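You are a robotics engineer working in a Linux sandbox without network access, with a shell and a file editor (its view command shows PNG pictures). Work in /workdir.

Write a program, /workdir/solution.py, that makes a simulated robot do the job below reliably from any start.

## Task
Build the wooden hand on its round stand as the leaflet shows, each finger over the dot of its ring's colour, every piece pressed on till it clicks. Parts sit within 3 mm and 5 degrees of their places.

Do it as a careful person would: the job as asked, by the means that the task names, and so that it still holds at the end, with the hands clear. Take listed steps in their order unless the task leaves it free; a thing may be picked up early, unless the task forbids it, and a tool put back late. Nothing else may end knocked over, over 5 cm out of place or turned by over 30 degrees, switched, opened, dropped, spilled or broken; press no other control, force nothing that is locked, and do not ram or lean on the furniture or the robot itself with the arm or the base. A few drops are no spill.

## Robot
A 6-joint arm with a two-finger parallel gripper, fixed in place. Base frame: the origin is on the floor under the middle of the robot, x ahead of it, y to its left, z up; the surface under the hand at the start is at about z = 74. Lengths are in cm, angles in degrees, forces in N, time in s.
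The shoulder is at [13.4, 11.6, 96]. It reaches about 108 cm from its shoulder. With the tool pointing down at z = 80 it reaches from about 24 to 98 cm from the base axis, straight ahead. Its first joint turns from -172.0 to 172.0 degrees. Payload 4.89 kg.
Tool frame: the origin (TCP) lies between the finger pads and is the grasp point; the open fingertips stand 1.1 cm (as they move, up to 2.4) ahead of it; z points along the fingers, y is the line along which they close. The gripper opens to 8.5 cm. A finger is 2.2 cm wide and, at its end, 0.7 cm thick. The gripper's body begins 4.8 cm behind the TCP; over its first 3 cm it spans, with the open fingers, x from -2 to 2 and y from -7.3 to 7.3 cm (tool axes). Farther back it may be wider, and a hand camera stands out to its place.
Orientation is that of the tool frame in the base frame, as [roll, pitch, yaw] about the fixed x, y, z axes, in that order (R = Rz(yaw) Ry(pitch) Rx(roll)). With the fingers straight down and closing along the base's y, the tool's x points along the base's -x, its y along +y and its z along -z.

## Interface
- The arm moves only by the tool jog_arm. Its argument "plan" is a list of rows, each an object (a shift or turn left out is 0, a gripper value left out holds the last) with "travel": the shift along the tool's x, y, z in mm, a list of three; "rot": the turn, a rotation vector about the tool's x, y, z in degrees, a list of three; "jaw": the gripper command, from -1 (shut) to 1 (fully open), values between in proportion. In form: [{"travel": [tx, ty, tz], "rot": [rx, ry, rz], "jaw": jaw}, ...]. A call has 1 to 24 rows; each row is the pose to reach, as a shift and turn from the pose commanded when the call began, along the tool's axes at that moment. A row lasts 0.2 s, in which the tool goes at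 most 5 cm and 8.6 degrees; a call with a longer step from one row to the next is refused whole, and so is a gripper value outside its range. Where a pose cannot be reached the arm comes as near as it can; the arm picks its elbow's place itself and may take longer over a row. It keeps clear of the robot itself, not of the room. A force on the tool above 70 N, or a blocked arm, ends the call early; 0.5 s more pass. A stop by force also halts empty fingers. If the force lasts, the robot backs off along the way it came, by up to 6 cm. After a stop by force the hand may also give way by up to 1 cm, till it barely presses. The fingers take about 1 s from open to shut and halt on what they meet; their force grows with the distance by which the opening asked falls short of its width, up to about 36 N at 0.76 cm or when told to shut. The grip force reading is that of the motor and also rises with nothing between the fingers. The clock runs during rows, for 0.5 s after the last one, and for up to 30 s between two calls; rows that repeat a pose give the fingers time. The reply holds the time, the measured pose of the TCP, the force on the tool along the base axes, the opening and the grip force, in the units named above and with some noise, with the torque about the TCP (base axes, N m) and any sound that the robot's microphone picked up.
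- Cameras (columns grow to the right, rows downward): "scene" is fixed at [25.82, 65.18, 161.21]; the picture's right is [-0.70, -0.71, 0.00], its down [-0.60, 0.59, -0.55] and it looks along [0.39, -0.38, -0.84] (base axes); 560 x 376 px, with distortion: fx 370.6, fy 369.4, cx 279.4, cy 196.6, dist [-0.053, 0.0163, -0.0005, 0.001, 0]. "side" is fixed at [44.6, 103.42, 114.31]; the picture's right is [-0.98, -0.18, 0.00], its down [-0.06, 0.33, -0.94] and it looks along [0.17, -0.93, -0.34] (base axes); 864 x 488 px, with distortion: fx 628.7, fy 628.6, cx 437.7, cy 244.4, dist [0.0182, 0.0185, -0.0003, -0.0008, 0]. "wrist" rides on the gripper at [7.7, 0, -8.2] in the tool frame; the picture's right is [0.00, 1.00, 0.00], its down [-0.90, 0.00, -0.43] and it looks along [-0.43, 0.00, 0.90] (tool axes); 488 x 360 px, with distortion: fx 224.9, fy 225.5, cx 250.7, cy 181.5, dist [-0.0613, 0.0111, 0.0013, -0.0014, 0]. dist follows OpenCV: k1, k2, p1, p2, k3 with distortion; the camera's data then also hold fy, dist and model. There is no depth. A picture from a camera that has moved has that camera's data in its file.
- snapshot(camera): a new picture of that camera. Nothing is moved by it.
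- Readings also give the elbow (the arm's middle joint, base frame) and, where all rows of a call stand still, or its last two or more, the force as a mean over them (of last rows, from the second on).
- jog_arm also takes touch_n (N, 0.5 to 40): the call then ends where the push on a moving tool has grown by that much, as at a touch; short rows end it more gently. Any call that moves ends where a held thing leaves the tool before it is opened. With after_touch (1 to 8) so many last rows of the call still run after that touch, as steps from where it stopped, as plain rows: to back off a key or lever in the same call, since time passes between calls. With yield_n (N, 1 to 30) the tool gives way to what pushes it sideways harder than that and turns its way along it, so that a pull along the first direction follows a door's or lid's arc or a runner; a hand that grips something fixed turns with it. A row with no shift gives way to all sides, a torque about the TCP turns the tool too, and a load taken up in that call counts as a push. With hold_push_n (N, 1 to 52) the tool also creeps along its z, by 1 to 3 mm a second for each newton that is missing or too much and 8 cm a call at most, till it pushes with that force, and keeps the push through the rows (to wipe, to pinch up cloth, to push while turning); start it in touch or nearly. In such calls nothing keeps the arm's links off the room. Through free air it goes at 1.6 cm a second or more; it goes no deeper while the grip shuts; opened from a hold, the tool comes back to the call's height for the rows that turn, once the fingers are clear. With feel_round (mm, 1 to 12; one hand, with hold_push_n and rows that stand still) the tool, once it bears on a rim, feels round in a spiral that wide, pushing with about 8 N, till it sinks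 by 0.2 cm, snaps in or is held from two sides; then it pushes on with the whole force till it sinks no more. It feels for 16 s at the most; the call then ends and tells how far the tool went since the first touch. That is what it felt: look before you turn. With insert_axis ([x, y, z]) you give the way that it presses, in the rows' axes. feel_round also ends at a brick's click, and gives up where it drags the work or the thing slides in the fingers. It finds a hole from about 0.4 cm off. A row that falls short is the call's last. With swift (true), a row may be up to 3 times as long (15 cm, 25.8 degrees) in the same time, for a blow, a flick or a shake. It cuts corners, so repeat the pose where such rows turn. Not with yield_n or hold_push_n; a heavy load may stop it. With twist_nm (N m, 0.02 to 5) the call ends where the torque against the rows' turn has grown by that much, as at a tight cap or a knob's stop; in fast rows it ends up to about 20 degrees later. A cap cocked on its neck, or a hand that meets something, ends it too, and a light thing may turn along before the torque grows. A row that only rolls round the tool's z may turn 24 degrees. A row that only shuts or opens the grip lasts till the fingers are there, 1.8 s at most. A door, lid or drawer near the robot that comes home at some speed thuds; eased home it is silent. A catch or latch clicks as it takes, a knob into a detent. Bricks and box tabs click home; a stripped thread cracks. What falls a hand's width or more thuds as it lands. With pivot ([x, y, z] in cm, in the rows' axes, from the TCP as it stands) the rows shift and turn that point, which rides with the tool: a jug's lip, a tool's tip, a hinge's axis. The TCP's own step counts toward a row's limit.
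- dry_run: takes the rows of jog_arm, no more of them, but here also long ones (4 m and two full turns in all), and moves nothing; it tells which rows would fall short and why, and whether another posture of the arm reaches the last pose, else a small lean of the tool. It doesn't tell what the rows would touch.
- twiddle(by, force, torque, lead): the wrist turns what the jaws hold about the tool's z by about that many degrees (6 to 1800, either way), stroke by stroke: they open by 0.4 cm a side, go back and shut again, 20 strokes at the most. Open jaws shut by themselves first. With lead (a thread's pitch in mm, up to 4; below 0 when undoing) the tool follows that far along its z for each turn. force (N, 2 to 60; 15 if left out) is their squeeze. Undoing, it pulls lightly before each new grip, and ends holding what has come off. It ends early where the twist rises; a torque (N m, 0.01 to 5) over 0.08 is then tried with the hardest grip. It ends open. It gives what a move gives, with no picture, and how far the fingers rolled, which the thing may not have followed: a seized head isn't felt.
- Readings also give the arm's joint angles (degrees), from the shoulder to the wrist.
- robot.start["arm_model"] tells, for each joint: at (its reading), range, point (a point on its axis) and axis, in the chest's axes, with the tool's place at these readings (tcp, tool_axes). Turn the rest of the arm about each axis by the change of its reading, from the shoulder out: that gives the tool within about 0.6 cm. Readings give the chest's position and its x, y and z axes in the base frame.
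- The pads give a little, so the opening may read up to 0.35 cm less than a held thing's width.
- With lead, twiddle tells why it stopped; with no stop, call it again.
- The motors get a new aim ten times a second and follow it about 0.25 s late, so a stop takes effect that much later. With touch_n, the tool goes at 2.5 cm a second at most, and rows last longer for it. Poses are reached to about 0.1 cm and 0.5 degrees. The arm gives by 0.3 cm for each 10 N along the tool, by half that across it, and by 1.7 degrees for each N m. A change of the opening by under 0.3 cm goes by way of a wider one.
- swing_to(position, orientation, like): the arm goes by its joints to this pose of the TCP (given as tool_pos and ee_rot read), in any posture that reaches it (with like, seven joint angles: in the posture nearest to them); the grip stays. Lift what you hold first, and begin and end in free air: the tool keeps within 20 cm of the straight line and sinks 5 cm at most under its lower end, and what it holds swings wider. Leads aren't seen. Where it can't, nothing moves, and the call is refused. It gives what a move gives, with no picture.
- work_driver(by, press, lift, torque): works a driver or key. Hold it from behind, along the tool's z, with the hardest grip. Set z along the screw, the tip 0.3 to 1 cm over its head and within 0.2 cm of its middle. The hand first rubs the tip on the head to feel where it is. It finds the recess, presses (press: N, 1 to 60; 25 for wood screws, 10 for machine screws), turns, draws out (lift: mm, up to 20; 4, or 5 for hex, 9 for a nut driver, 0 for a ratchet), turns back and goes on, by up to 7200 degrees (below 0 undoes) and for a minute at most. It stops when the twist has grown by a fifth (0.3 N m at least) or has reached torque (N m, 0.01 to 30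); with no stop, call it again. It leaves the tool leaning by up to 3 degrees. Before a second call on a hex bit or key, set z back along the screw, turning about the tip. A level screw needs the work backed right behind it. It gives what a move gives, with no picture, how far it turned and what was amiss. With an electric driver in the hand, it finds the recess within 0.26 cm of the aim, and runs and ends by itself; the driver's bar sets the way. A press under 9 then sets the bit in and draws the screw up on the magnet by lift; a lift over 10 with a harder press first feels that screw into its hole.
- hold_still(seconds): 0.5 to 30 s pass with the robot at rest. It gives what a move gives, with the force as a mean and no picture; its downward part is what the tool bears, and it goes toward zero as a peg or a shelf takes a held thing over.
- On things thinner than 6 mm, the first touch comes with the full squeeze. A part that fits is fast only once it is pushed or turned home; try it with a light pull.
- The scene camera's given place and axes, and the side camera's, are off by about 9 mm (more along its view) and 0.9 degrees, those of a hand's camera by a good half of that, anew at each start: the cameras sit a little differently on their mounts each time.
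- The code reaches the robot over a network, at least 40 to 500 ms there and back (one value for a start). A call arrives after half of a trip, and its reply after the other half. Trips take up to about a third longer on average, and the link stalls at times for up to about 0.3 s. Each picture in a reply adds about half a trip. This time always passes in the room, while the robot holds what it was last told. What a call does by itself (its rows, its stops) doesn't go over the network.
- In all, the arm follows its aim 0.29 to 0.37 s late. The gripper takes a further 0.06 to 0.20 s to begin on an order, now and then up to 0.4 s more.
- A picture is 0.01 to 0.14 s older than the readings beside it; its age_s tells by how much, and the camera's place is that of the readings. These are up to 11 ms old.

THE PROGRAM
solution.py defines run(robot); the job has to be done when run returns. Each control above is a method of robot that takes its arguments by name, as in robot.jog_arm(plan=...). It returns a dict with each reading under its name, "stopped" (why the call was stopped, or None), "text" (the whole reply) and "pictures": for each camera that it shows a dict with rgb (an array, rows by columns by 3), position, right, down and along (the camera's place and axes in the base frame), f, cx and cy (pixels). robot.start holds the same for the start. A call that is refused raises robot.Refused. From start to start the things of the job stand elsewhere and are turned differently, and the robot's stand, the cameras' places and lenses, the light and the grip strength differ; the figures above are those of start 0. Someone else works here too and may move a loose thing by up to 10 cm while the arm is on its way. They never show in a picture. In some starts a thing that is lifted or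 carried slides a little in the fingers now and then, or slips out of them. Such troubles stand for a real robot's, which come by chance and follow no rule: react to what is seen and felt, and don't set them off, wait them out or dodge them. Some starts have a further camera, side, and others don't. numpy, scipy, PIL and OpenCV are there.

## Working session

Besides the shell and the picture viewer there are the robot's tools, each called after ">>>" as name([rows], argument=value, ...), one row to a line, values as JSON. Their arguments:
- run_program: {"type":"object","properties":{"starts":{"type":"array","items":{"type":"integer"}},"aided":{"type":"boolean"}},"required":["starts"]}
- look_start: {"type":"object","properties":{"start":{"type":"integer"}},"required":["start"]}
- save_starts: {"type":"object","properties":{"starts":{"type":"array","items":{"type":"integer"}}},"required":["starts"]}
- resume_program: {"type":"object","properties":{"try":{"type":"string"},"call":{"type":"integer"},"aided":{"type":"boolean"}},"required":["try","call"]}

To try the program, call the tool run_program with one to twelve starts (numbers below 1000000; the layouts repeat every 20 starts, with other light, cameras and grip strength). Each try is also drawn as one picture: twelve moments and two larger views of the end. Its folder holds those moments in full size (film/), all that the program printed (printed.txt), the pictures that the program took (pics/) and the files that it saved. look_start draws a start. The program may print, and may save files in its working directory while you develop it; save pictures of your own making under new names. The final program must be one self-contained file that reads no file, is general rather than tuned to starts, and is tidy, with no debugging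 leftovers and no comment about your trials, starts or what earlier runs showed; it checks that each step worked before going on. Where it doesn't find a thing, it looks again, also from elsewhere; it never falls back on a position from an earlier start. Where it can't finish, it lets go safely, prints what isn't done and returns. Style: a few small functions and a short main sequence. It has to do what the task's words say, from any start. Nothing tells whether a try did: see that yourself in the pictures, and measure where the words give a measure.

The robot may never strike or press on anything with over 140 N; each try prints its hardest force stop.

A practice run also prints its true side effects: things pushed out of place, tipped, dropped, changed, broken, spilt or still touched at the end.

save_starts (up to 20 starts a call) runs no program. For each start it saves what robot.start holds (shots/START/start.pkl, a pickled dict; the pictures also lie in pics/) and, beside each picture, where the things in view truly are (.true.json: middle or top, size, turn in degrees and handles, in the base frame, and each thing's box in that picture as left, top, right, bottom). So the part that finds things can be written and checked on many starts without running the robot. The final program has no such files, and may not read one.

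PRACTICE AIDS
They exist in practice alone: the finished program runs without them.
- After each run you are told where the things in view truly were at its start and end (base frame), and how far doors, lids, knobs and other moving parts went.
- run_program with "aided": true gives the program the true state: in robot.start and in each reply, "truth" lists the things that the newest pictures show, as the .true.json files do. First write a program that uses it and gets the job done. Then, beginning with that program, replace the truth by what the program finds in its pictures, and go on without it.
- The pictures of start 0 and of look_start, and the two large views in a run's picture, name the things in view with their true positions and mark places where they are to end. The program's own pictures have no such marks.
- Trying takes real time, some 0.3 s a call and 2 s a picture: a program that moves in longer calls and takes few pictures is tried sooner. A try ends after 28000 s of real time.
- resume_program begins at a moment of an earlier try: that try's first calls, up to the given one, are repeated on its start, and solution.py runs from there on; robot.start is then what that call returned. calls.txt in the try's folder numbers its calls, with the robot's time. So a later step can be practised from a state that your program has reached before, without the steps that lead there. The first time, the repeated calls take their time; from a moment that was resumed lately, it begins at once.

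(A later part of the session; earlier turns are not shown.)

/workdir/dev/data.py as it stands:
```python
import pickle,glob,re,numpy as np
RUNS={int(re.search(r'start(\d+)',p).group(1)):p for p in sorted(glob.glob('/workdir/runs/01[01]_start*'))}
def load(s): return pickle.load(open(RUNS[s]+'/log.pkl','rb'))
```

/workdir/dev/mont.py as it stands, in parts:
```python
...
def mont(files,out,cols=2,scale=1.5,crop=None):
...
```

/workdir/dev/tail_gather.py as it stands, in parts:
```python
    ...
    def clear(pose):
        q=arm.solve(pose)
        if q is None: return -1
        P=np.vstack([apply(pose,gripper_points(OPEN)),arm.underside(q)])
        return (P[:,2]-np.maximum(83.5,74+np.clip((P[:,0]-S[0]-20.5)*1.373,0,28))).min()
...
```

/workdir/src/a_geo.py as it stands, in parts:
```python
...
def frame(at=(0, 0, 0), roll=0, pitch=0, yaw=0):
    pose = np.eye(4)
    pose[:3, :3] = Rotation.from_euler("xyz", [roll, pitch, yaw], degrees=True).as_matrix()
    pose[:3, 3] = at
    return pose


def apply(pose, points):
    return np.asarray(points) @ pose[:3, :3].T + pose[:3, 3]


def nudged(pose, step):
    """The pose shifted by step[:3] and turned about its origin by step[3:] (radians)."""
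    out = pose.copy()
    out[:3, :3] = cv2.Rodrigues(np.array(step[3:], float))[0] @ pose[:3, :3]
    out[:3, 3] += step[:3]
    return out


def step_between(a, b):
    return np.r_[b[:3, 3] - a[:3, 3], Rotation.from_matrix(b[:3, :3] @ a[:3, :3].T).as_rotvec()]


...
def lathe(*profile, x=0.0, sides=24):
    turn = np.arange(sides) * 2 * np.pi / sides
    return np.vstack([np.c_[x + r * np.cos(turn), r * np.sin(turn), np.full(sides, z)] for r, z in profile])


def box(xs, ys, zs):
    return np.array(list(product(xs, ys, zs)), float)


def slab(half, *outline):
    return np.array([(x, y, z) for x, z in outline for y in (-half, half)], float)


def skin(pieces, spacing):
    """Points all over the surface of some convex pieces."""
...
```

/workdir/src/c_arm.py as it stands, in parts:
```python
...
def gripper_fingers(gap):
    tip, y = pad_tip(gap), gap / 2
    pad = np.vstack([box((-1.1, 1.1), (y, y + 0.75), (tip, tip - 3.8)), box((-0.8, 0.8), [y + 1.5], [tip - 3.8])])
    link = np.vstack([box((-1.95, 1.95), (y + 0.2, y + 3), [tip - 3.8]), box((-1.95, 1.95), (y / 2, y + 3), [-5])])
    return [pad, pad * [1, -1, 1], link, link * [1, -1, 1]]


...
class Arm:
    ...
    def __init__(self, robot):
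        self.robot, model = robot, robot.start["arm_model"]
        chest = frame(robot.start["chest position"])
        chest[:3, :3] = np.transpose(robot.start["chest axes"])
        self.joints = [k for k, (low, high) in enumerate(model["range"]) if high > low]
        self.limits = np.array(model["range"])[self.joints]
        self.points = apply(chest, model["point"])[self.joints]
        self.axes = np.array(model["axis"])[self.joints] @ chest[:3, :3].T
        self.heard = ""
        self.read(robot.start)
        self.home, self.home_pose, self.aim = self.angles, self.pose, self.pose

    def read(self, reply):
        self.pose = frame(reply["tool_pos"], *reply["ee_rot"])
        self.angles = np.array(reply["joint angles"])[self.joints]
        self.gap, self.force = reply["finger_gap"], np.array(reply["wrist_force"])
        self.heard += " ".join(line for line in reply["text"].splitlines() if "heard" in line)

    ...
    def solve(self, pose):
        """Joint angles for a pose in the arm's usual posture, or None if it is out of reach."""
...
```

View /workdir/v/a.png

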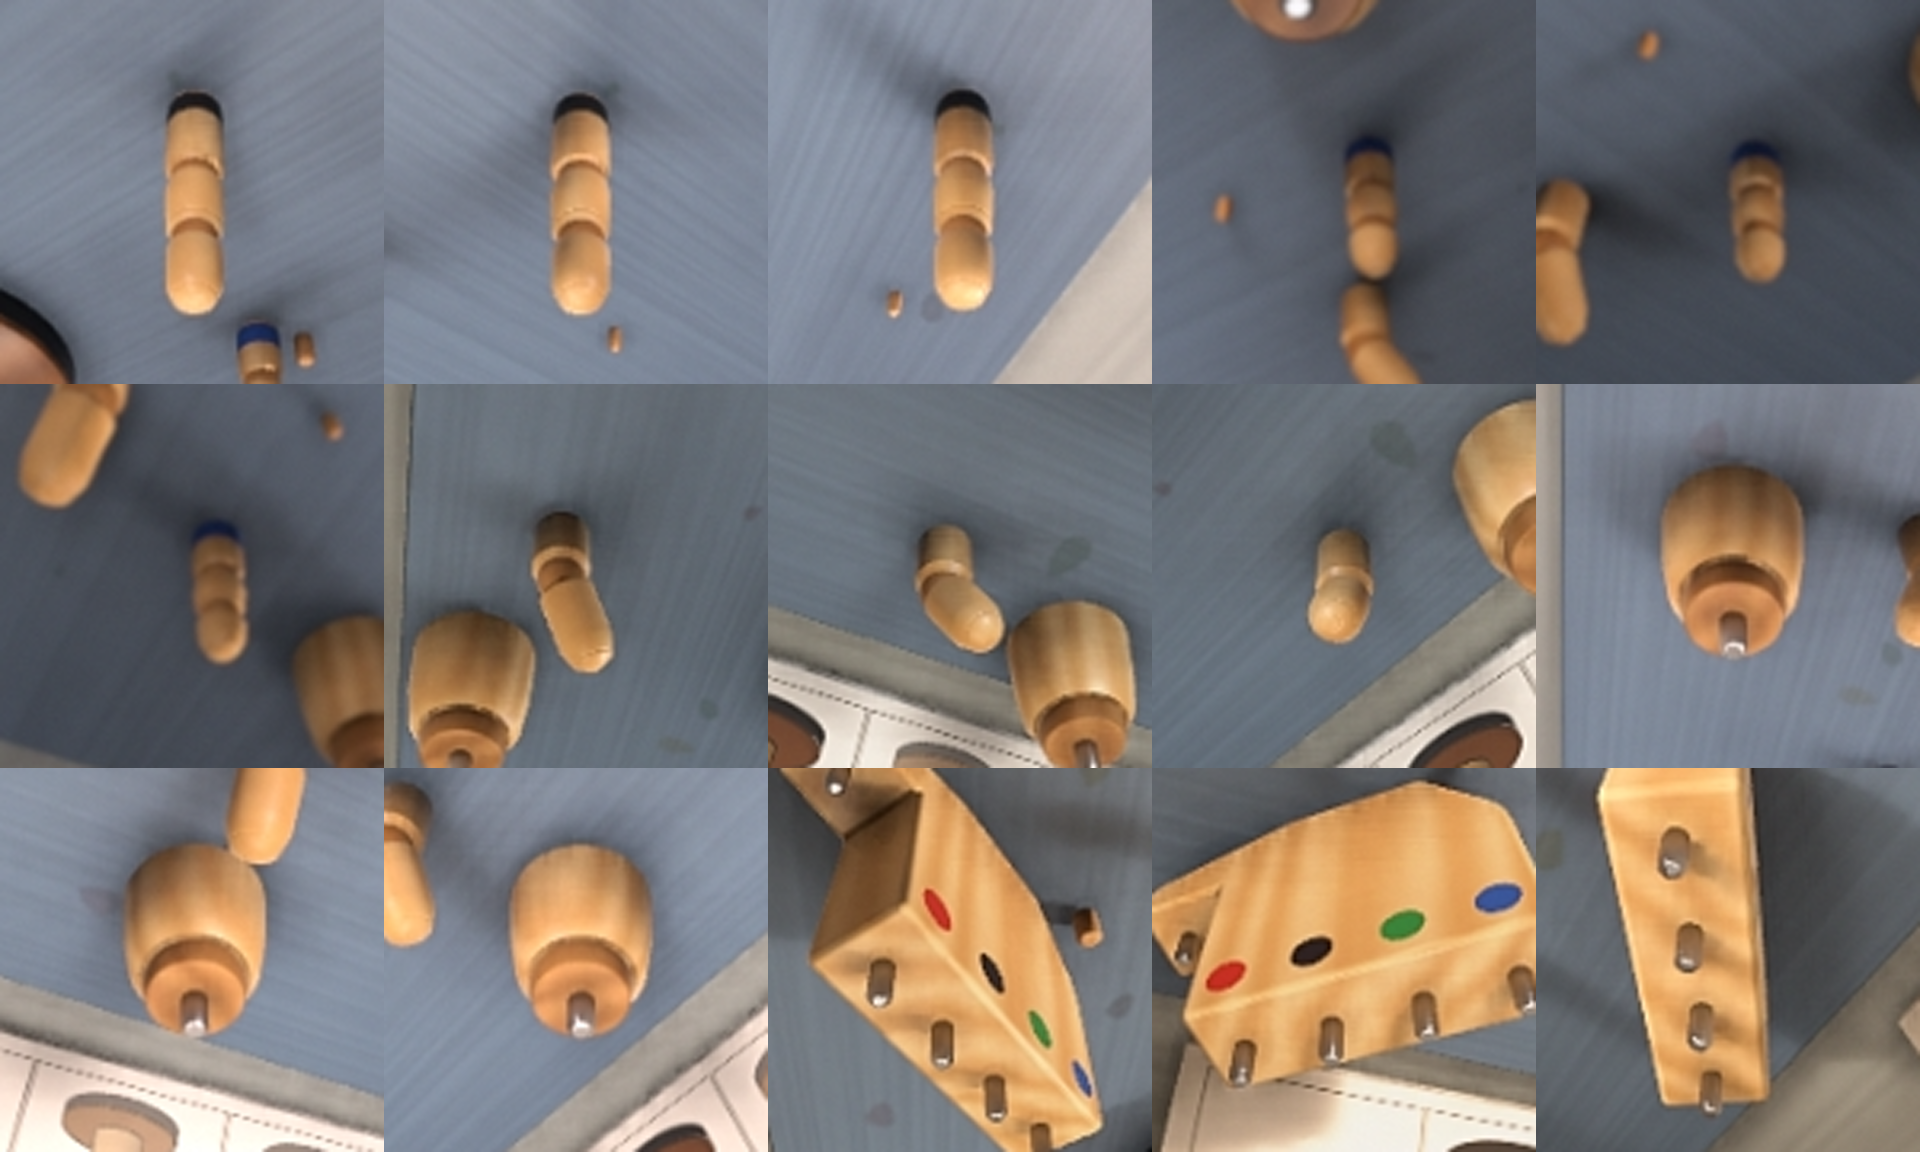

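View /workdir/v/b.png

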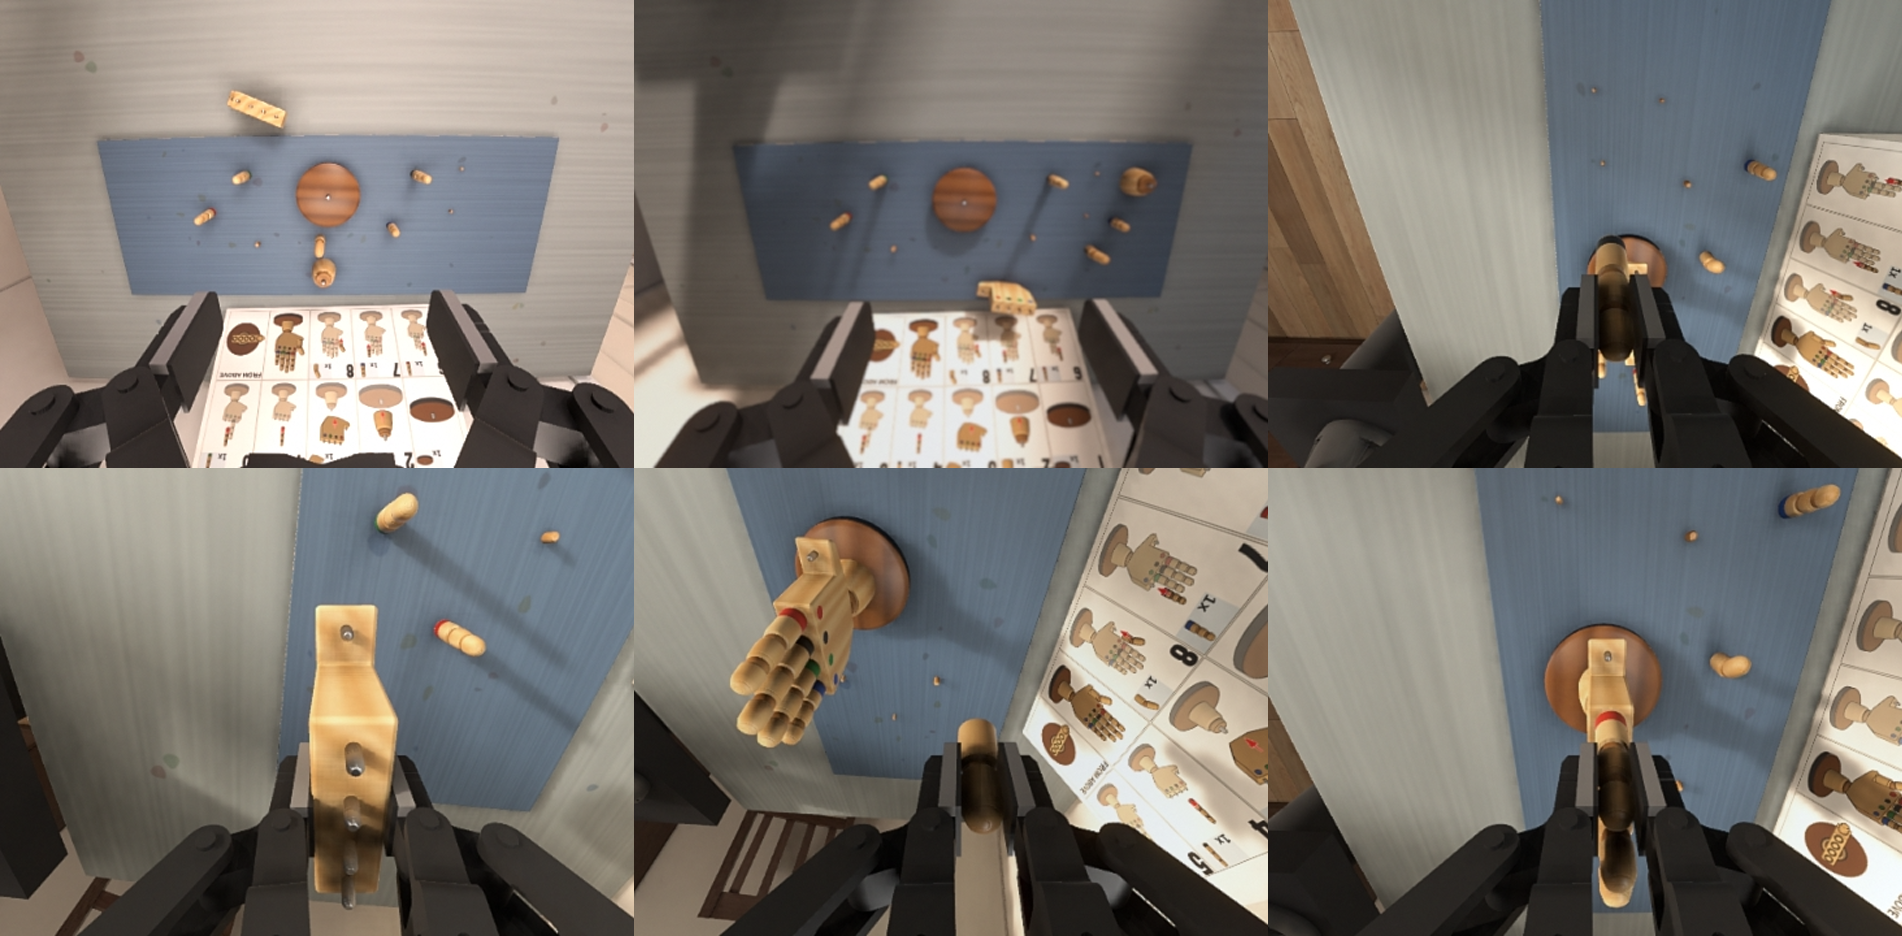

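```bash
cd /workdir && cat > src/b_parts.py <<'EOF'
# ---------------------------------------------------------------- the kit

BOARD_SIZE, BOARD_THICK = (30, 80), 0.8
STAND_RADIUS, STAND_HEIGHT = 5.5, 1.8
FINGER_PINS, PALM_TOP, DOT_HEIGHT = (-2.85, -0.95, 0.95, 2.85), 7.2, 6.25
UPRIGHT, ON_SIDE, ON_FACE = [frame()], [frame(pitch=90), frame(pitch=-90)], [frame(roll=90), frame(roll=-90)]


@dataclass(eq=False)
class Part:
    name: str
    wood: list
    trim: list
    rests: list
    round: bool = False
    colour: str = ""

    def __post_init__(self):
        self.points = skin(self.wood + self.trim, 0.25)
        self.middle = skin(self.wood, 0.25).mean(0)
        self.volume = sum(ConvexHull(piece).volume for piece in self.wood)


def finger(colour, length):
    low, high = 0.39 * length, 0.68 * length
    wood = [lathe((0.79, 0.9), (0.78, low)), lathe((0.71, low + 0.3), (0.7, high)),
            lathe((0.63, high + 0.3), (0.63, length - 0.8), (0.5, length - 0.35), (0.25, length - 0.08), (0.05, length))]
    return Part(f"{colour}-ringed finger", wood, [lathe((0.8, 0), (0.8, 0.9))], UPRIGHT + ON_SIDE[:1], True, colour)


def pin(x, z, length=1.0):
    return lathe((0.25, z), (0.25, z + length), x=x, sides=8)


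STAND = Part("stand", [lathe((5.5, -0.4), (5.45, -0.3), sides=64)], [lathe((5.5, -1.8), (5.5, 0)), pin(0, 0, 1.2)], UPRIGHT, True)
WRIST = Part("wrist", [lathe((2.27, 0), (2.13, 2.05), (1.88, 3.45), sides=32), lathe((1.6, 3.5), (1.4, 4.7))],
             [pin(0, 4.7, 1.2)], UPRIGHT + [frame(pitch=97)], True)
PALM = Part("palm", [slab(1.2, (-1.85, 0.08), (1.8, 0.08), (3.73, 2.9), (3.73, 7.2), (-3.73, 7.2), (-3.73, 2.3)),
                     slab(1.2, (-1.85, 0.08), (1.8, 0.08), (-3.73, 2.3), (-6.05, 2.3), (-6.05, 1.55))],
            [pin(x, PALM_TOP) for x in FINGER_PINS] + [pin(-5.1, 2.3)], UPRIGHT + ON_FACE + ON_SIDE[:1])
THUMB = Part("thumb", [lathe((0.89, 0), (0.88, 2.15)),
                       apply(frame((0, 0, 2.55), pitch=-29), lathe((0.82, 0.3), (0.82, 1.87), (0.71, 2.47), (0.41, 2.91), (0.05, 3.07)))],
             [], UPRIGHT + ON_FACE)
FINGERS = [finger("black", 7.5), finger("green", 6.9), finger("red", 6.6), finger("blue", 5.3)]
STEPS = [WRIST, PALM, *FINGERS, THUMB]


EOF
cat > src/d_vision.py <<'EOF'
# ---------------------------------------------------------------- pictures

def camera_pose(picture):
    pose = frame(picture["position"])
    pose[:3, :3] = Rotation.from_matrix(np.c_[picture["right"], picture["down"], picture["along"]]).as_matrix()
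    return pose


def sample(image, pixels):
    pixels = pixels.astype(np.float32)
    return cv2.remap(image, pixels[..., 0], pixels[..., 1], cv2.INTER_LINEAR)


class View:
    """An undistorted picture. `fix` is the camera's mounting error, shared by all of its pictures."""

    def __init__(self, picture, fix, screens=()):
        self.given, self.fix = camera_pose(picture), fix
        self.focal, self.centre = np.array([picture["f"], picture["fy"]]), np.array([picture["cx"], picture["cy"]])
        lens = np.r_[np.c_[np.diag(self.focal), self.centre], [[0, 0, 1]]]
        size = picture["rgb"].shape[1::-1]
        maps = cv2.initUndistortRectifyMap(lens, np.array(picture["dist"], float), None, lens, size, cv2.CV_32FC1)
        self.rgb = cv2.GaussianBlur(cv2.remap(picture["rgb"].astype(np.float32), *maps, cv2.INTER_CUBIC), (0, 0), 0.6)
        r, g, b = cv2.split(self.rgb)
        self.tones = np.dstack([r - b, r - g, (r + g + b) / 6])
        self.wood = np.clip(np.minimum((r - b) / 0.33, (g - b) / 0.15) / (r + 12) * 3 - 3, -1, 1)
        self.blue = np.clip((b - r) / (b + 12) * 20 - 1.5, -1, 1)
        self.clear = np.pad(np.ones((size[1] - 6, size[0] - 6), np.float32), 3)
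        for piece in screens:
            hull = cv2.convexHull(self.project(piece).astype(np.int32))
            cv2.fillConvexPoly(self.clear, hull, 0)

    @property
    def pose(self):
        return self.given @ self.fix

    def project(self, points):
        seen = apply(inv(self.pose), points)
        return seen[..., :2] / np.maximum(seen[..., 2:], 0.5) * self.focal + self.centre

    def outline(self, pieces, spacing=2.5):
        """Points on the joint silhouette of convex pieces: their places, pixels and outward normals."""
        rows, hulls = [], []
        for index, piece in enumerate(pieces):
            pixels = self.project(piece)
            order = cv2.convexHull(pixels.astype(np.float32), returnPoints=False)[:, 0]
            loop = np.c_[piece, pixels][np.r_[order, order[0]]]
            edges = np.diff(loop, axis=0)
            lengths = norm(edges[:, 3:], axis=1) + 1e-9
            normals = edges[:, [4, 3]] * [1, -1] / lengths[:, None]
            ends = np.cumsum(lengths)
            along = np.linspace(0, ends[-1], int(np.clip(ends[-1] / spacing, 8, 300)), endpoint=False)
            k = np.searchsorted(ends, along)
            points = loop[k + 1] - edges[k] * ((ends[k] - along) / lengths[k])[:, None]
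            rows.append(np.c_[points, normals[k], np.full(len(k), index)])
            hulls.append((normals, (normals * loop[1:, 3:]).sum(1)))
        rows = np.vstack(rows)
        keep = sample(self.clear, rows[None, :, 3:5])[0] > 0.99
        for index, (normals, offsets) in enumerate(hulls):
            keep &= (rows[:, 7] == index) | (((rows[:, 3:5] + rows[:, 5:7]) @ normals.T - offsets).max(1) > 0.3)
        return rows[keep, :3], self.project(rows[keep, :3]), rows[keep, 5:7]

    def edges(self, pixels, normals, reach):
        """How far along each normal the wood ends, and how clearly (0 to 1)."""
        steps = np.arange(-reach - 3, reach + 3.1, 0.5)
        lines = pixels[:, None] + normals[:, None] * steps[:, None]
        tones, wood = sample(self.tones, lines), np.cumsum(sample(self.wood, lines), axis=1)
        change = norm(tones[:, 6:-4] - tones[:, 4:-6], axis=2)
        drop = (2 * wood[:, 5:-5] - wood[:, :-10] - wood[:, 10:]) / 10
        steps = steps[5:-5]
        merit = np.sqrt(change) * np.clip(0.35 + drop, 0.05, 1) * np.exp(-0.5 * (steps / (reach + 1)) ** 2)
        best, rows = merit[:, 1:-1].argmax(1) + 1, np.arange(len(pixels))
        for _ in range(2):
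            best = np.clip(best + change[rows[:, None], best[:, None] + [-1, 0, 1]].argmax(1) - 1, 1, len(steps) - 2)
        before, peak, after = (change[rows, best + k] for k in (-1, 0, 1))
        offset = steps[best] + np.clip(0.25 * (after - before) / (2 * peak - before - after + 1e-6), -0.5, 0.5)
        return offset, np.clip(peak / 8 - 0.25, 0, 1) * np.clip(0.5 + drop[rows, best], 0.1, 1)


def fit(pieces, pose, views, give, reaches=(6, 4, 3, 2, 2, 2)):
    """Pull a shape's outline onto the edges in the views; returns its pose and the share of outline that matches.

    `give` holds the expected errors of the pose (3 shifts, 3 turns) and, if wanted, those of the camera's mounting.
    """
    give = np.r_[give, np.full(12 - len(give), 1e-6)] * np.radians([57.3, 57.3, 57.3, 1, 1, 1] * 2)
    moved, match = np.zeros(12), 0.0
    for reach in reaches:
        rows, offsets, weights = [], [], []
        for view in views:
            points, pixels, normals = view.outline([apply(pose, piece) for piece in pieces])
            if len(points):
                seen = apply(inv(view.pose), points)
                slope = np.c_[normals, -(normals * seen[:, :2]).sum(1) / seen[:, 2]] * view.focal[0] / seen[:, 2:]
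                push = slope @ view.pose[:3, :3].T
                rows.append(np.c_[push, np.cross(points - pose[:3, 3], push), -slope, -np.cross(seen, slope)])
                offset, clarity = view.edges(pixels, normals, reach)
                offsets.append(offset)
                weights.append(clarity)
        if not rows:
            return pose, 0.0
        rows, offsets, clarity = np.vstack(rows), np.concatenate(offsets), np.concatenate(weights)
        step = np.zeros(12)
        for width in (reach / 2, reach / 3, reach / 4):
            weight = clarity / (1 + ((offsets - rows @ step) / width) ** 2) / reach ** 2
            step = np.linalg.solve(rows.T * weight @ rows + np.diag(give ** -2.0), rows.T * weight @ offsets - moved / give ** 2)
        moved += step
        pose = nudged(pose, step[:6])
        views[0].fix[:] = views[0].fix @ nudged(np.eye(4), step[6:])
        match = np.mean(clarity * np.exp(-0.5 * (offsets - rows @ step) ** 2))
    return pose, match


EOF
cat > dev/off.py <<'EOF'
import sys,os,time,importlib,glob; sys.path.insert(0,'/workdir/dev'); os.chdir('/workdir')
from data import *; from mont import mont
src=''.join(open(f).read() for f in sorted(glob.glob('src/[a-y]_*.py')))
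open('/tmp/core.py','w').write(src); sys.path.insert(0,'/tmp')
from core import *
def mkview(e,fix): return View(e['pic'],fix,[apply(e['pose'],p) for p in gripper_fingers(e['gap'])+[box((-2.4, 2.4), (-7.6, 7.6), (-6, -4.7))]])
def views(d,tag,fix): return [mkview(e,fix) for e in d['log'] if e['tag']==tag and e['cam']=='wrist']
NAMES={'wooden wrist':WRIST,'wooden palm':PALM,'wooden thumb':THUMB,**{f.name:f for f in FINGERS}}
def true_pose(t):
    p=NAMES[t['name']]; T=frame([*t['centre'][:2],t['foot_top_z'][0]],yaw=t['yaw'])
    return T@frame([{PALM:1.1,THUMB:.43}.get(p,0),0,0])
def draw(v,pieces,scale=3,pad=14,size=None):
    P,uv,n=v.outline(pieces,2); c=v.project(np.vstack(pieces))
    lo=np.maximum(c.min(0)-pad,0).astype(int); hi=np.maximum((c.max(0)+pad).astype(int),lo+5)
    im=np.pad(v.rgb,((0,200),(0,200),(0,0)))[lo[1]:hi[1],lo[0]:hi[0],::-1].clip(0,255).astype(np.uint8)
    if im.size==0: return np.zeros((5,5,3),np.uint8)
    if size: scale=size/max(im.shape[:2])
    im=cv2.resize(im,None,fx=scale,fy=scale,interpolation=cv2.INTER_CUBIC)
    for p in (uv-lo+0.5)*scale-0.5: cv2.circle(im,(int(round(p[0])),int(round(p[1]))),1,(255,0,255),-1)
    return im
def calib(d):
    fix=np.eye(4); vs=views(d,'stand',fix); S=frame(d['S'])
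    S,m=fit(STAND.wood,S,vs,[2,2,1,.01,.01,.01,.7,.7,.7,.7,.7,.7],(16,12,8,6,4,3,2,2,2))
    return fix,S,m
EOF
cat > dev/t_cal.py <<'EOF'
from off import *
for s in RUNS:
    d=load(s); t=time.time(); fix,S,m=calib(d)
    tr=np.array(d['truth']['round hand stand']['centre'])
    out=f"{s} {(S[:3,3]-[*tr[:2],76.6]).round(2)} m{m:.2f} he{(step_between(np.eye(4),fix)*[1,1,1,57,57,57]).round(2)} "
    for n,p in NAMES.items():
        vs=views(d,n,fix)
        if not vs or d['truth'][n]['tilt']>5: continue
        T0=true_pose(d['truth'][n]); T,m=fit(p.wood,T0,vs,[1,1,1,5,5,10 if not p.round else .01])
        e=step_between(T0,T); e[:3]-=S[:3,3]-[*tr[:2],76.6]
        out+=f"\n      {p.name[:5]} {(e*[1,1,1,57,57,57]).round(2)} {m:.2f}"
    print(out)
EOF
cd dev; python3 t_cal.py | head -64
```

```text
0 [-0.09  0.01  0.11] m0.91 he[ 0.12 -0.14  0.81 -0.18  0.09  0.23] 
      wrist [ 0.05 -0.03 -0.07 -0.1  -0.19 -0.  ] 0.64
      palm [ 0.07  0.01 -0.13 -0.06 -0.45 -0.15] 0.79
      thumb [ 0.06 -0.05 -0.04  0.16 -0.07 -0.43] 0.86
      black [-0.    0.02  0.13  0.05  0.2  -0.  ] 0.93
      red-r [ 0.01  0.02  0.13  0.13  0.18 -0.  ] 0.92
      blue- [ 0.01  0.01  0.14  0.22 -0.09 -0.  ] 0.92
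15 [-0.06 -0.06  0.07] m0.93 he[-0.51 -0.56 -0.57  0.51 -0.17 -0.03] 
      wrist [-0.03 -0.01  0.01  0.4   0.56  0.  ] 0.71
      palm [ 0.11  0.02 -0.05  0.19 -0.25  0.34] 0.72
      thumb [ 0.08 -0.02  0.11  0.4  -0.   -0.39] 0.72
      black [-0.   -0.02  0.26 -0.01  0.25 -0.  ] 0.72
      red-r [-0.    0.02  0.24 -0.   -0.04 -0.  ] 0.83
      blue- [-0.01  0.01  0.22  0.11  0.29 -0.  ] 0.62
19 [ 0.02 -0.09  0.04] m0.87 he[-0.2   0.4  -0.28  0.46  0.14 -0.01] 
      wrist [ 0.    0.04  0.    0.12 -0.34 -0.  ] 0.91
      palm [ 0.01 -0.03  0.02 -0.57 -0.51 -0.1 ] 0.73
      thumb [ 0.01  0.03  0.06  0.35  0.1  -0.43] 0.89
      black [-0.01  0.01  0.21 -0.02 -0.06  0.  ] 0.90
      red-r [-0.02 -0.01  0.23 -0.2  -0.1   0.  ] 0.72
      blue- [ 0.01  0.03  0.21  0.3  -0.25 -0.  ] 0.88
4 [0.02 0.08 0.07] m0.90 he[-0.03  0.    0.37  0.47 -0.18  0.19] 
      wrist [-0.01 -0.01  0.04  0.28  0.01  0.  ] 0.91
      palm [-0.    0.06 -0.02  0.63 -0.26  0.41] 0.75
      black [ 0.   -0.03  0.2   0.13  0.18  0.  ] 0.91
      red-r [-0.02 -0.01  0.22  0.2   0.04 -0.  ] 0.87
      blue- [-0.   -0.    0.2   0.28 -0.18  0.  ] 0.89
1 [-0.07  0.05  0.03] m0.90 he[-0.15  0.09 -0.13  0.32  0.3   0.28] 
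      wrist [-0.01  0.    0.03 -0.34 -0.19  0.  ] 0.90
      palm [ 0.07  0.03  0.02 -0.17 -0.59  0.49] 0.72
      thumb [-0.   -0.04  0.08  0.2   0.04  0.59] 0.89
      black [-0.02 -0.    0.22 -0.08  0.02 -0.  ] 0.79
      red-r [ 0.01  0.01  0.24 -0.38 -0.09 -0.  ] 0.73
      blue- [-0.    0.01  0.22 -0.13 -0.15  0.  ] 0.91
10 [-0.06 -0.01  0.06] m0.94 he[ 0.18 -0.26 -0.28  0.58 -0.    0.11] 
      wrist [ 0.01 -0.02  0.02 -0.14  0.31 -0.  ] 0.79
      palm [-0.05 -0.01  0.04  0.32  0.48  0.08] 0.73
      thumb [-0.07 -0.    0.11  0.25  0.28  0.69] 0.88
      black [-0.03 -0.02  0.28 -0.11  0.13 -0.  ] 0.76
      red-r [-0.    0.01  0.26 -0.   -0.01 -0.  ] 0.88
      blue- [-0.03  0.01  0.24  0.16  0.31 -0.  ] 0.74
18 [0.02 0.   0.08] m0.91 he[-0.33  0.36  0.23  0.42  0.17  0.38] 
      wrist [ 0.    0.01 -0.02  0.26 -0.26 -0.  ] 0.90
      palm [ 0.09  0.09 -0.1   0.57 -0.29 -0.06] 0.67
      thumb [-0.    0.07  0.05  0.14 -0.25  0.28] 0.88
      black [-0.01 -0.01  0.17  0.06 -0.09  0.  ] 0.89
      red-r [-0.02  0.01  0.17 -0.01 -0.07 -0.  ] 0.91
      blue- [ 0.01  0.01  0.16  0.18 -0.15  0.  ] 0.92
42 [-0.04  0.01  0.03] m0.88 he[-0.02  0.05 -0.12 -0.11  0.18  0.06] 
      wrist [ 0.04 -0.   -0.02  0.24 -0.18  0.  ] 0.89
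      palm [ 0.1   0.03 -0.06 -0.43 -0.27 -0.13] 0.71
      thumb [-0.06 -0.07  0.06 -0.18  0.06  0.35] 0.78
      black [ 0.04 -0.03  0.17  0.12  0.18  0.  ] 0.88
      red-r [ 0.01 -0.02  0.2   0.07  0.11 -0.  ] 0.87
      blue- [ 0.   -0.01  0.19  0.22  0.07  0.  ] 0.91
43 [-0.06  0.08  0.07] m0.93 he[-0.01 -0.03  0.86 -0.    0.07 -0.11] 
      wrist [ 0.02  0.   -0.03  0.35  0.07  0.  ] 0.92
      palm [ 0.05 -0.02 -0.07  0.02 -0.32  0.47] 0.72
      thumb [ 0.04 -0.03  0.   -0.12 -0.27 -0.76] 0.94
      black [ 0.   -0.01  0.14  0.08  0.13 -0.  ] 0.94
      red-r [ 0.02 -0.01  0.12 -0.01  0.05 -0.  ] 0.93
      blue- [-0.    0.01  0.14  0.12  0.07 -0.  ] 0.93
45 [-0.08  0.01 -0.  ] m0.91 he[-0.07  0.49 -0.84  0.46  0.34  0.21] 
      wrist [ 0.01 -0.    0.06 -0.02 -0.35  0.  ] 0.91
```

```bash
cd /workdir/dev; cat > t_shape.py <<'EOF'
from off import *
from scipy.optimize import least_squares
import pickle
C={}
for s in RUNS:
    d=load(s); fix,S,m=calib(d); C[s]=(fix,S)
pickle.dump(C,open('/tmp/cal.pkl','wb'))
def fing(L):
    def f(p):
        z0,r1,r2,r3,a,b,g,dl,cap=p; low,high,l=a*L,b*L,L+dl
        return [lathe((r1,z0),(r1,low-.1),(r1-.1,low)),lathe((r2-.1,low+g),(r2,low+g+.1),(r2,high-.1),(r2-.1,high)),lathe((r3-.1,high+g),(r3,high+g+.1),(r3,l-cap),(.8*r3,l-.4*cap),(.45*r3,l-.1*cap),(.05,l))]
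    return f
SH={'wooden wrist':(lambda p:[lathe((p[0],p[1]),(p[2],p[3]),(p[4],p[5]),sides=32),lathe((p[6],3.6),(p[7],p[8]))],[2.27,0,2.13,2.05,1.88,3.45,1.6,1.4,4.7]),
'wooden palm':(lambda p:[slab(p[0],(p[1],p[2]),(p[3],p[2]),(p[4],p[5]),(p[4],p[6]),(-p[7],p[6]),(-p[7],p[8])),slab(p[12],(p[1],p[2]),(p[3],p[2]),(-3.7,p[9]),(p[10],p[9]),(p[10],p[11]))],[1.2,-1.85,.08,1.8,3.73,2.9,7.2,3.73,2.3,2.3,-6.05,1.55,1.2]),
'wooden thumb':(lambda p:[lathe((p[0],p[1]),(p[2],p[3])),apply(frame((0,0,p[4]),pitch=-p[5]*50),lathe((p[6],p[7]),(p[9],p[8]-1.2),(.87*p[9],p[8]-.6),(.5*p[9],p[8]-.16),(.05,p[8])))],[.89,0,.88,2.15,2.55,.58,.82,.3,3.07,.82]),
'black-ringed finger':(fing(7.5),[1.1,.79,.71,.63,.39,.68,.3,.1,.8]),'red-ringed finger':(fing(6.6),[1.1,.79,.71,.63,.39,.68,.3,.1,.8]),'blue-ringed finger':(fing(5.3),[1.1,.79,.71,.63,.39,.68,.3,.1,.8])}
ims=[]
for n,(f,p0) in SH.items():
    p=np.array(p0,float); items=[]
    for s in RUNS:
        d=load(s); fix,S=C[s]
        if d['truth'][n]['tilt']>5: continue
        T=true_pose(d['truth'][n]); T[:3,3]+=S[:3,3]-[*d['truth']['round hand stand']['centre'][:2],76.6]
        items.append([views(d,n,fix),T,T])
    for it in range(3):
        obs=[]; ms=[]
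        for I in items:
            I[1],m=fit(f(p),I[2],I[0],[.1,.1,.001,.001,.001,1 if n[0]=='w' and 'wrist' not in n else .001],(3,2,2)); ms.append(m)
            for v in I[0]:
                P,uv,nn=v.outline([apply(I[1],q) for q in f(p)]); o,c=v.edges(uv,nn,2); obs.append((v,I[1],(uv+nn*o[:,None])[c>.7]))
        def res(p):
            out=[]; pcs=f(p)
            for v,T,e in obs:
                P,uv,nn=v.outline([apply(T,q) for q in pcs],1.0); k=cKDTree(uv).query(e)[1]; out.append(((e-uv[k])*nn[k]).sum(1))
            return np.r_[np.concatenate(out),(p-p0)*5]
        r0=res(p)
        for _ in range(2):
            r=res(p); J=np.array([(res(p+np.eye(len(p))[k]*.03)-res(p-np.eye(len(p))[k]*.03))/.06 for k in range(len(p))]).T; w=1/(1+(r/.6)**2)
            p=p-np.linalg.solve(J.T*w@J,J.T*w@r)
    print(n,p.round(2).tolist(),'match',np.mean(ms).round(2),'mad',np.median(abs(r0)).round(2))
    for I in items[7:8]:
        for v in I[0]: ims.append(draw(v,[apply(I[1],q) for q in f(p)],size=330))
mont(ims,'v/a.png',6,1)
EOF
time python3 t_shape.py
```

```text
wooden wrist [2.29, 0.11, 2.14, 2.05, 1.89, 3.46, 1.69, 1.35, 4.71] match 0.87 mad 0.18
wooden palm [1.16, -1.83, 0.14, 1.84, 3.68, 3.07, 7.2, 3.7, 2.3, 2.34, -5.94, 1.71, 1.2] match 0.8 mad 0.3
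wooden thumb [0.85, 0.08, 0.9, 2.12, 2.54, 0.55, 0.82, 0.31, 3.13, 0.81] match 0.86 mad 0.25
black-ringed finger [1.08, 0.77, 0.71, 0.63, 0.4, 0.69, 0.27, 0.15, 0.68] match 0.86 mad 0.25
red-ringed finger [1.09, 0.77, 0.7, 0.63, 0.39, 0.68, 0.3, 0.18, 0.77] match 0.85 mad 0.27
blue-ringed finger [1.08, 0.76, 0.71, 0.63, 0.39, 0.66, 0.3, 0.14, 0.77] match 0.88 mad 0.2
real	1m11.220s
user	1m11.668s
sys	0m2.679s
```

View /workdir/v/a.png

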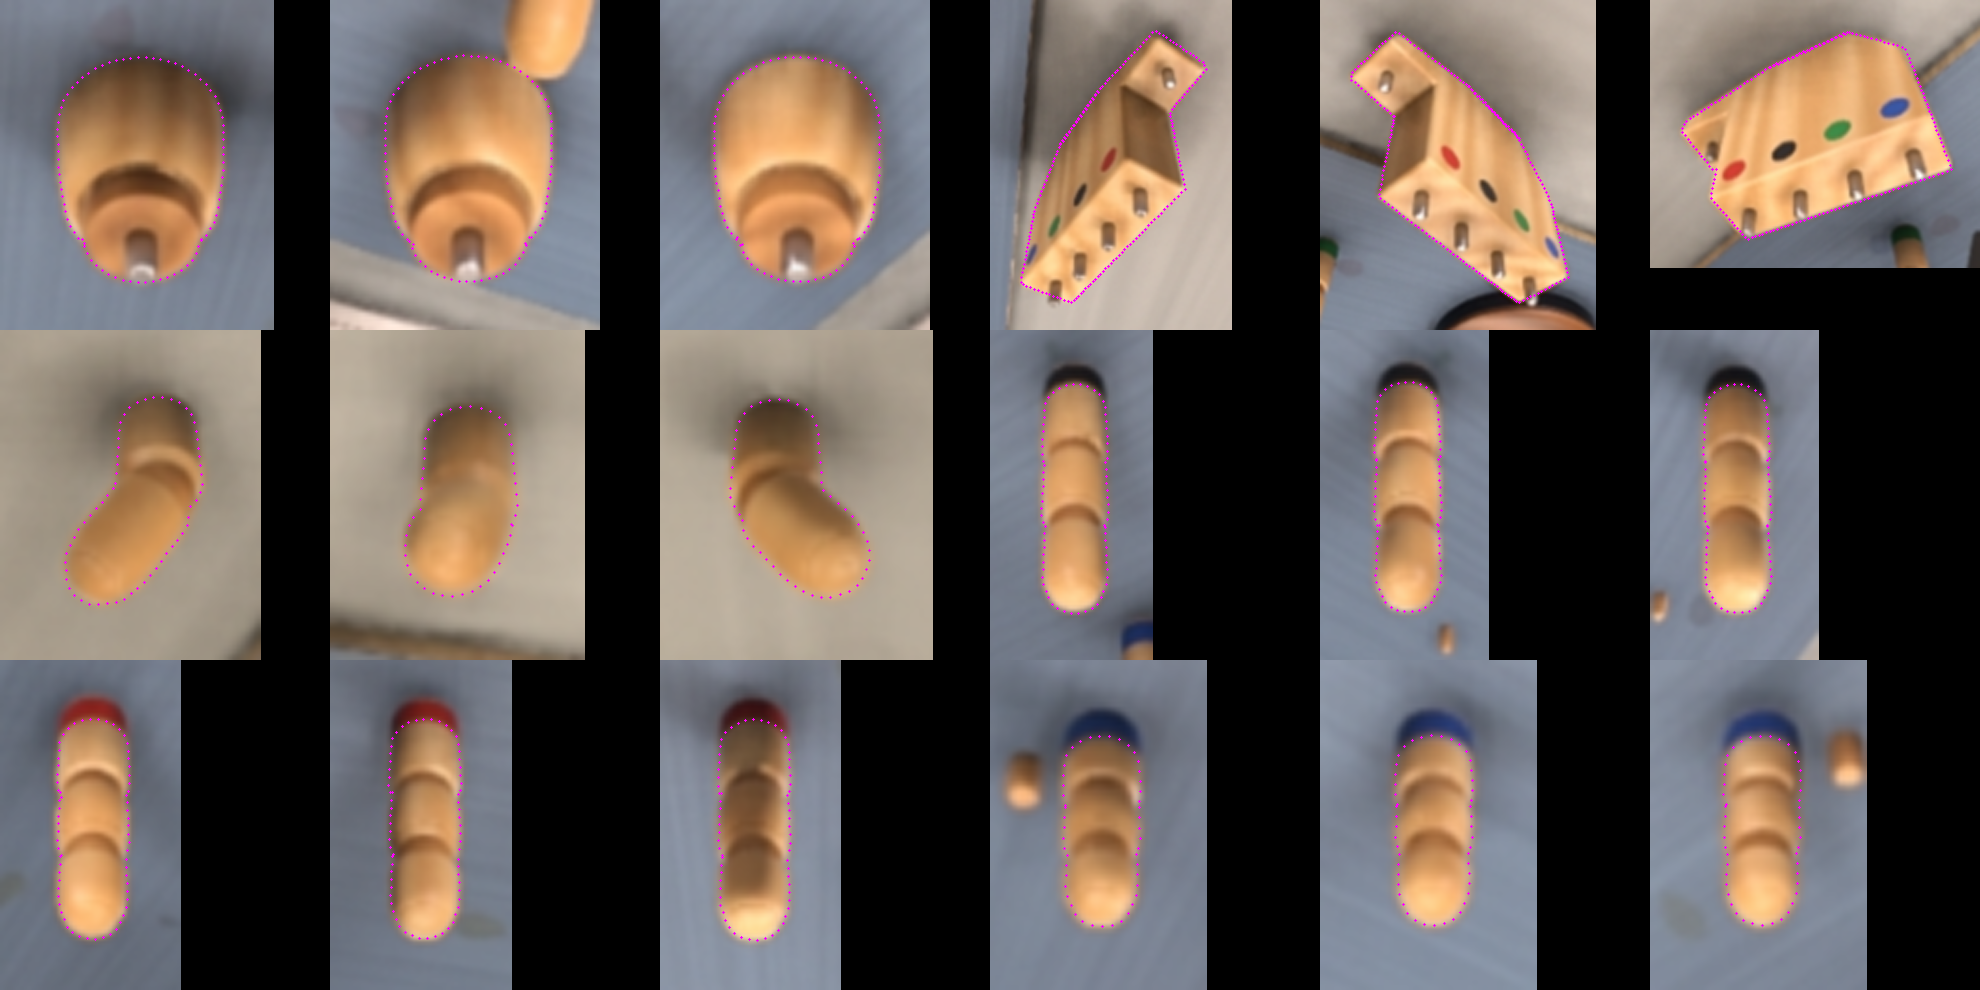

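```bash
cd /workdir; python3 - <<'EOF'
s=open('src/b_parts.py').read()
a=s.index('def finger('); b=s.index('def pin(')
s=s[:a]+'''def finger(colour, length):
    low, high, top = 0.39 * length, 0.68 * length, length + 0.15
    wood = [lathe((0.77, RING_TOP), (0.77, low - 0.05)), lathe((0.7, low + 0.35), (0.7, high - 0.05)),
            lathe((0.63, high + 0.35), (0.63, top - 0.75), (0.5, top - 0.3), (0.28, top - 0.08), (0.05, top))]
    return Part(f"{colour}-ringed finger", wood, [lathe((0.8, 0), (0.8, RING_TOP))], UPRIGHT + ON_SIDE[:1], True, colour)


'''+s[b:]
a=s.index('WRIST = '); b=s.index('FINGERS = ')
s=s[:a]+'''WRIST = Part("wrist", [lathe((2.29, 0.1), (2.14, 2.05), (1.89, 3.45), sides=32), lathe((1.68, 3.6), (1.35, 4.7))],
             [pin(0, 4.7, 1.2)], UPRIGHT + [frame(pitch=97)], True)
PALM = Part("palm", [slab(1.17, (-1.83, 0.14), (1.83, 0.14), (3.69, 3.07), (3.69, 7.2), (-3.69, 7.2), (-3.69, 2.3)),
                     slab(1.17, (-1.83, 0.14), (1.83, 0.14), (-3.69, 2.34), (-5.94, 2.34), (-5.94, 1.7))],
            [pin(x, PALM_TOP) for x in FINGER_PINS] + [pin(-5.1, 2.3)], UPRIGHT + ON_FACE + ON_SIDE[:1])
THUMB_TIP = lathe((0.82, 0.3), (0.81, 1.93), (0.7, 2.53), (0.4, 2.97), (0.05, 3.13))
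THUMB = Part("thumb", [lathe((0.86, 0.08), (0.9, 2.12)), apply(frame((0, 0, 2.54), pitch=-27.5), THUMB_TIP)],
             [], UPRIGHT + ON_FACE)
'''+s[b:]
s=s.replace("FINGER_PINS, PALM_TOP, DOT_HEIGHT = (-2.85, -0.95, 0.95, 2.85), 7.2, 6.25","FINGER_PINS, PALM_TOP, DOT_HEIGHT, RING_TOP = (-2.85, -0.95, 0.95, 2.85), 7.2, 6.25, 1.08")
open('src/b_parts.py','w').write(s)
EOF
cd dev; cat > t_col.py <<'EOF'
from off import *
C=pickle.load(open('/tmp/cal.pkl','rb')); rng=np.random.default_rng(0); D={}
for s in RUNS:
    d=load(s); fix,S=C[s]; B=np.array(d['truth']['wooden hand drawing board']['centre']); W,Tb,Bd,St=[],[],[],[]
    for e in d['log'][2:]:
        v=mkview(e,fix); m=np.zeros(v.clear.shape,np.uint8); bad=m.copy(); st=m.copy()
        def fill(m,P,val=1):
            if (apply(inv(v.pose),P)[:,2]>1).all(): cv2.fillConvexPoly(m,cv2.convexHull(v.project(P).round().astype(np.int32)),val)
        for n,p in NAMES.items():
            t=d['truth'][n]; T=true_pose(t); T[:3,3]+=S[:3,3]-[*d['truth']['round hand stand']['centre'][:2],76.6]
            ok=t['tilt']<5 and not (s==0 and p is WRIST)
            for q in p.wood:
                if ok: fill(m,apply(T,q))
            for q in p.wood+p.trim: fill(bad,apply(T,q))
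            if not ok: fill(bad,np.array(t['centre'])+box((-7,7),(-7,7),(-3,3)))
        fill(st,apply(S,STAND.wood[0])); fill(bad,apply(S,STAND.trim[0]))
        cl=cv2.erode(v.clear,np.ones((9,9)))>0.9; bad=cv2.dilate(bad,np.ones((7,7)))>0
        def pick(L,mask): 
            p=v.rgb[mask]; L.append(p[rng.permutation(len(p))[:400]])
        pick(W,(cv2.erode(m,np.ones((3,3)))>0)&cl); pick(St,(cv2.erode(st,np.ones((3,3)))>0)&cl&(m==0))
        for L,xs,ys,z in ((Tb,(-33,-17),(-38,38),74),(Bd,(-14,14),(-38,38),74.8)):
            P=np.c_[B[0]+rng.uniform(*xs,1500),B[1]+rng.uniform(*ys,1500),np.full(1500,z)]; uv=v.project(P).round().astype(int)
            k=(uv>=0).all(1)&(uv<[488,360]).all(1)&(apply(inv(v.pose),P)[:,2]>1); uv=uv[k]; uv=uv[cl[uv[:,1],uv[:,0]]&~bad[uv[:,1],uv[:,0]]]
            L.append(v.rgb[uv[:,1],uv[:,0]])
    D[s]=[np.vstack(x) for x in (W,Tb,Bd,St)]
pickle.dump(D,open('/tmp/col.pkl','wb'))
EOF
python3 t_col.py; cat > t_col2.py <<'EOF'
from off import *
D=pickle.load(open('/tmp/col.pkl','rb'))
def plot(sets,fx,fy,xr,yr,t=''):
    im=np.zeros((300,300,3))
    for P,c in zip(sets,((0,0,1),(0,1,0),(1,.2,0))):
        r,g,b=P.T; H=np.histogram2d(fy(r,g,b),fx(r,g,b),100,[yr,xr])[0]; H=np.log1p(H/len(P)*1e5)/8
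        im+=cv2.resize(H[::-1],(300,300),interpolation=0)[...,None]*c
    im=(im.clip(0,1)*255).astype(np.uint8)
    for y in np.arange(-.4,.9,.1): 
        k=int(300*(yr[1]-y)/(yr[1]-yr[0])); cv2.line(im,(0,k),(8,k),(255,255,255)); cv2.putText(im,f'{y:.1f}',(9,k+3),0,.3,(255,255,255))
    cv2.putText(im,t,(200,20),0,.5,(255,255,255)); return im
ims=[plot(D[s][:3],lambda r,g,b:r,lambda r,g,b:(r-b)/(r+12),(0,260),(-.4,.8),str(s)) for s in D]
A=[np.vstack([D[s][k] for s in D]) for k in range(4)]
ims.append(plot(A[:3],lambda r,g,b:r,lambda r,g,b:(r-b)/(r+12),(0,260),(-.4,.8),'all'))
ims.append(plot([A[0],A[1],A[3]],lambda r,g,b:(r-b)/(r+12),lambda r,g,b:(g-b)/(r+12),(-.1,.9),(-.2,.5),'g-b'))
mont(ims,'v/a.png',6,1)
EOF
python3 t_col2.py
```

```text
(no output)
```

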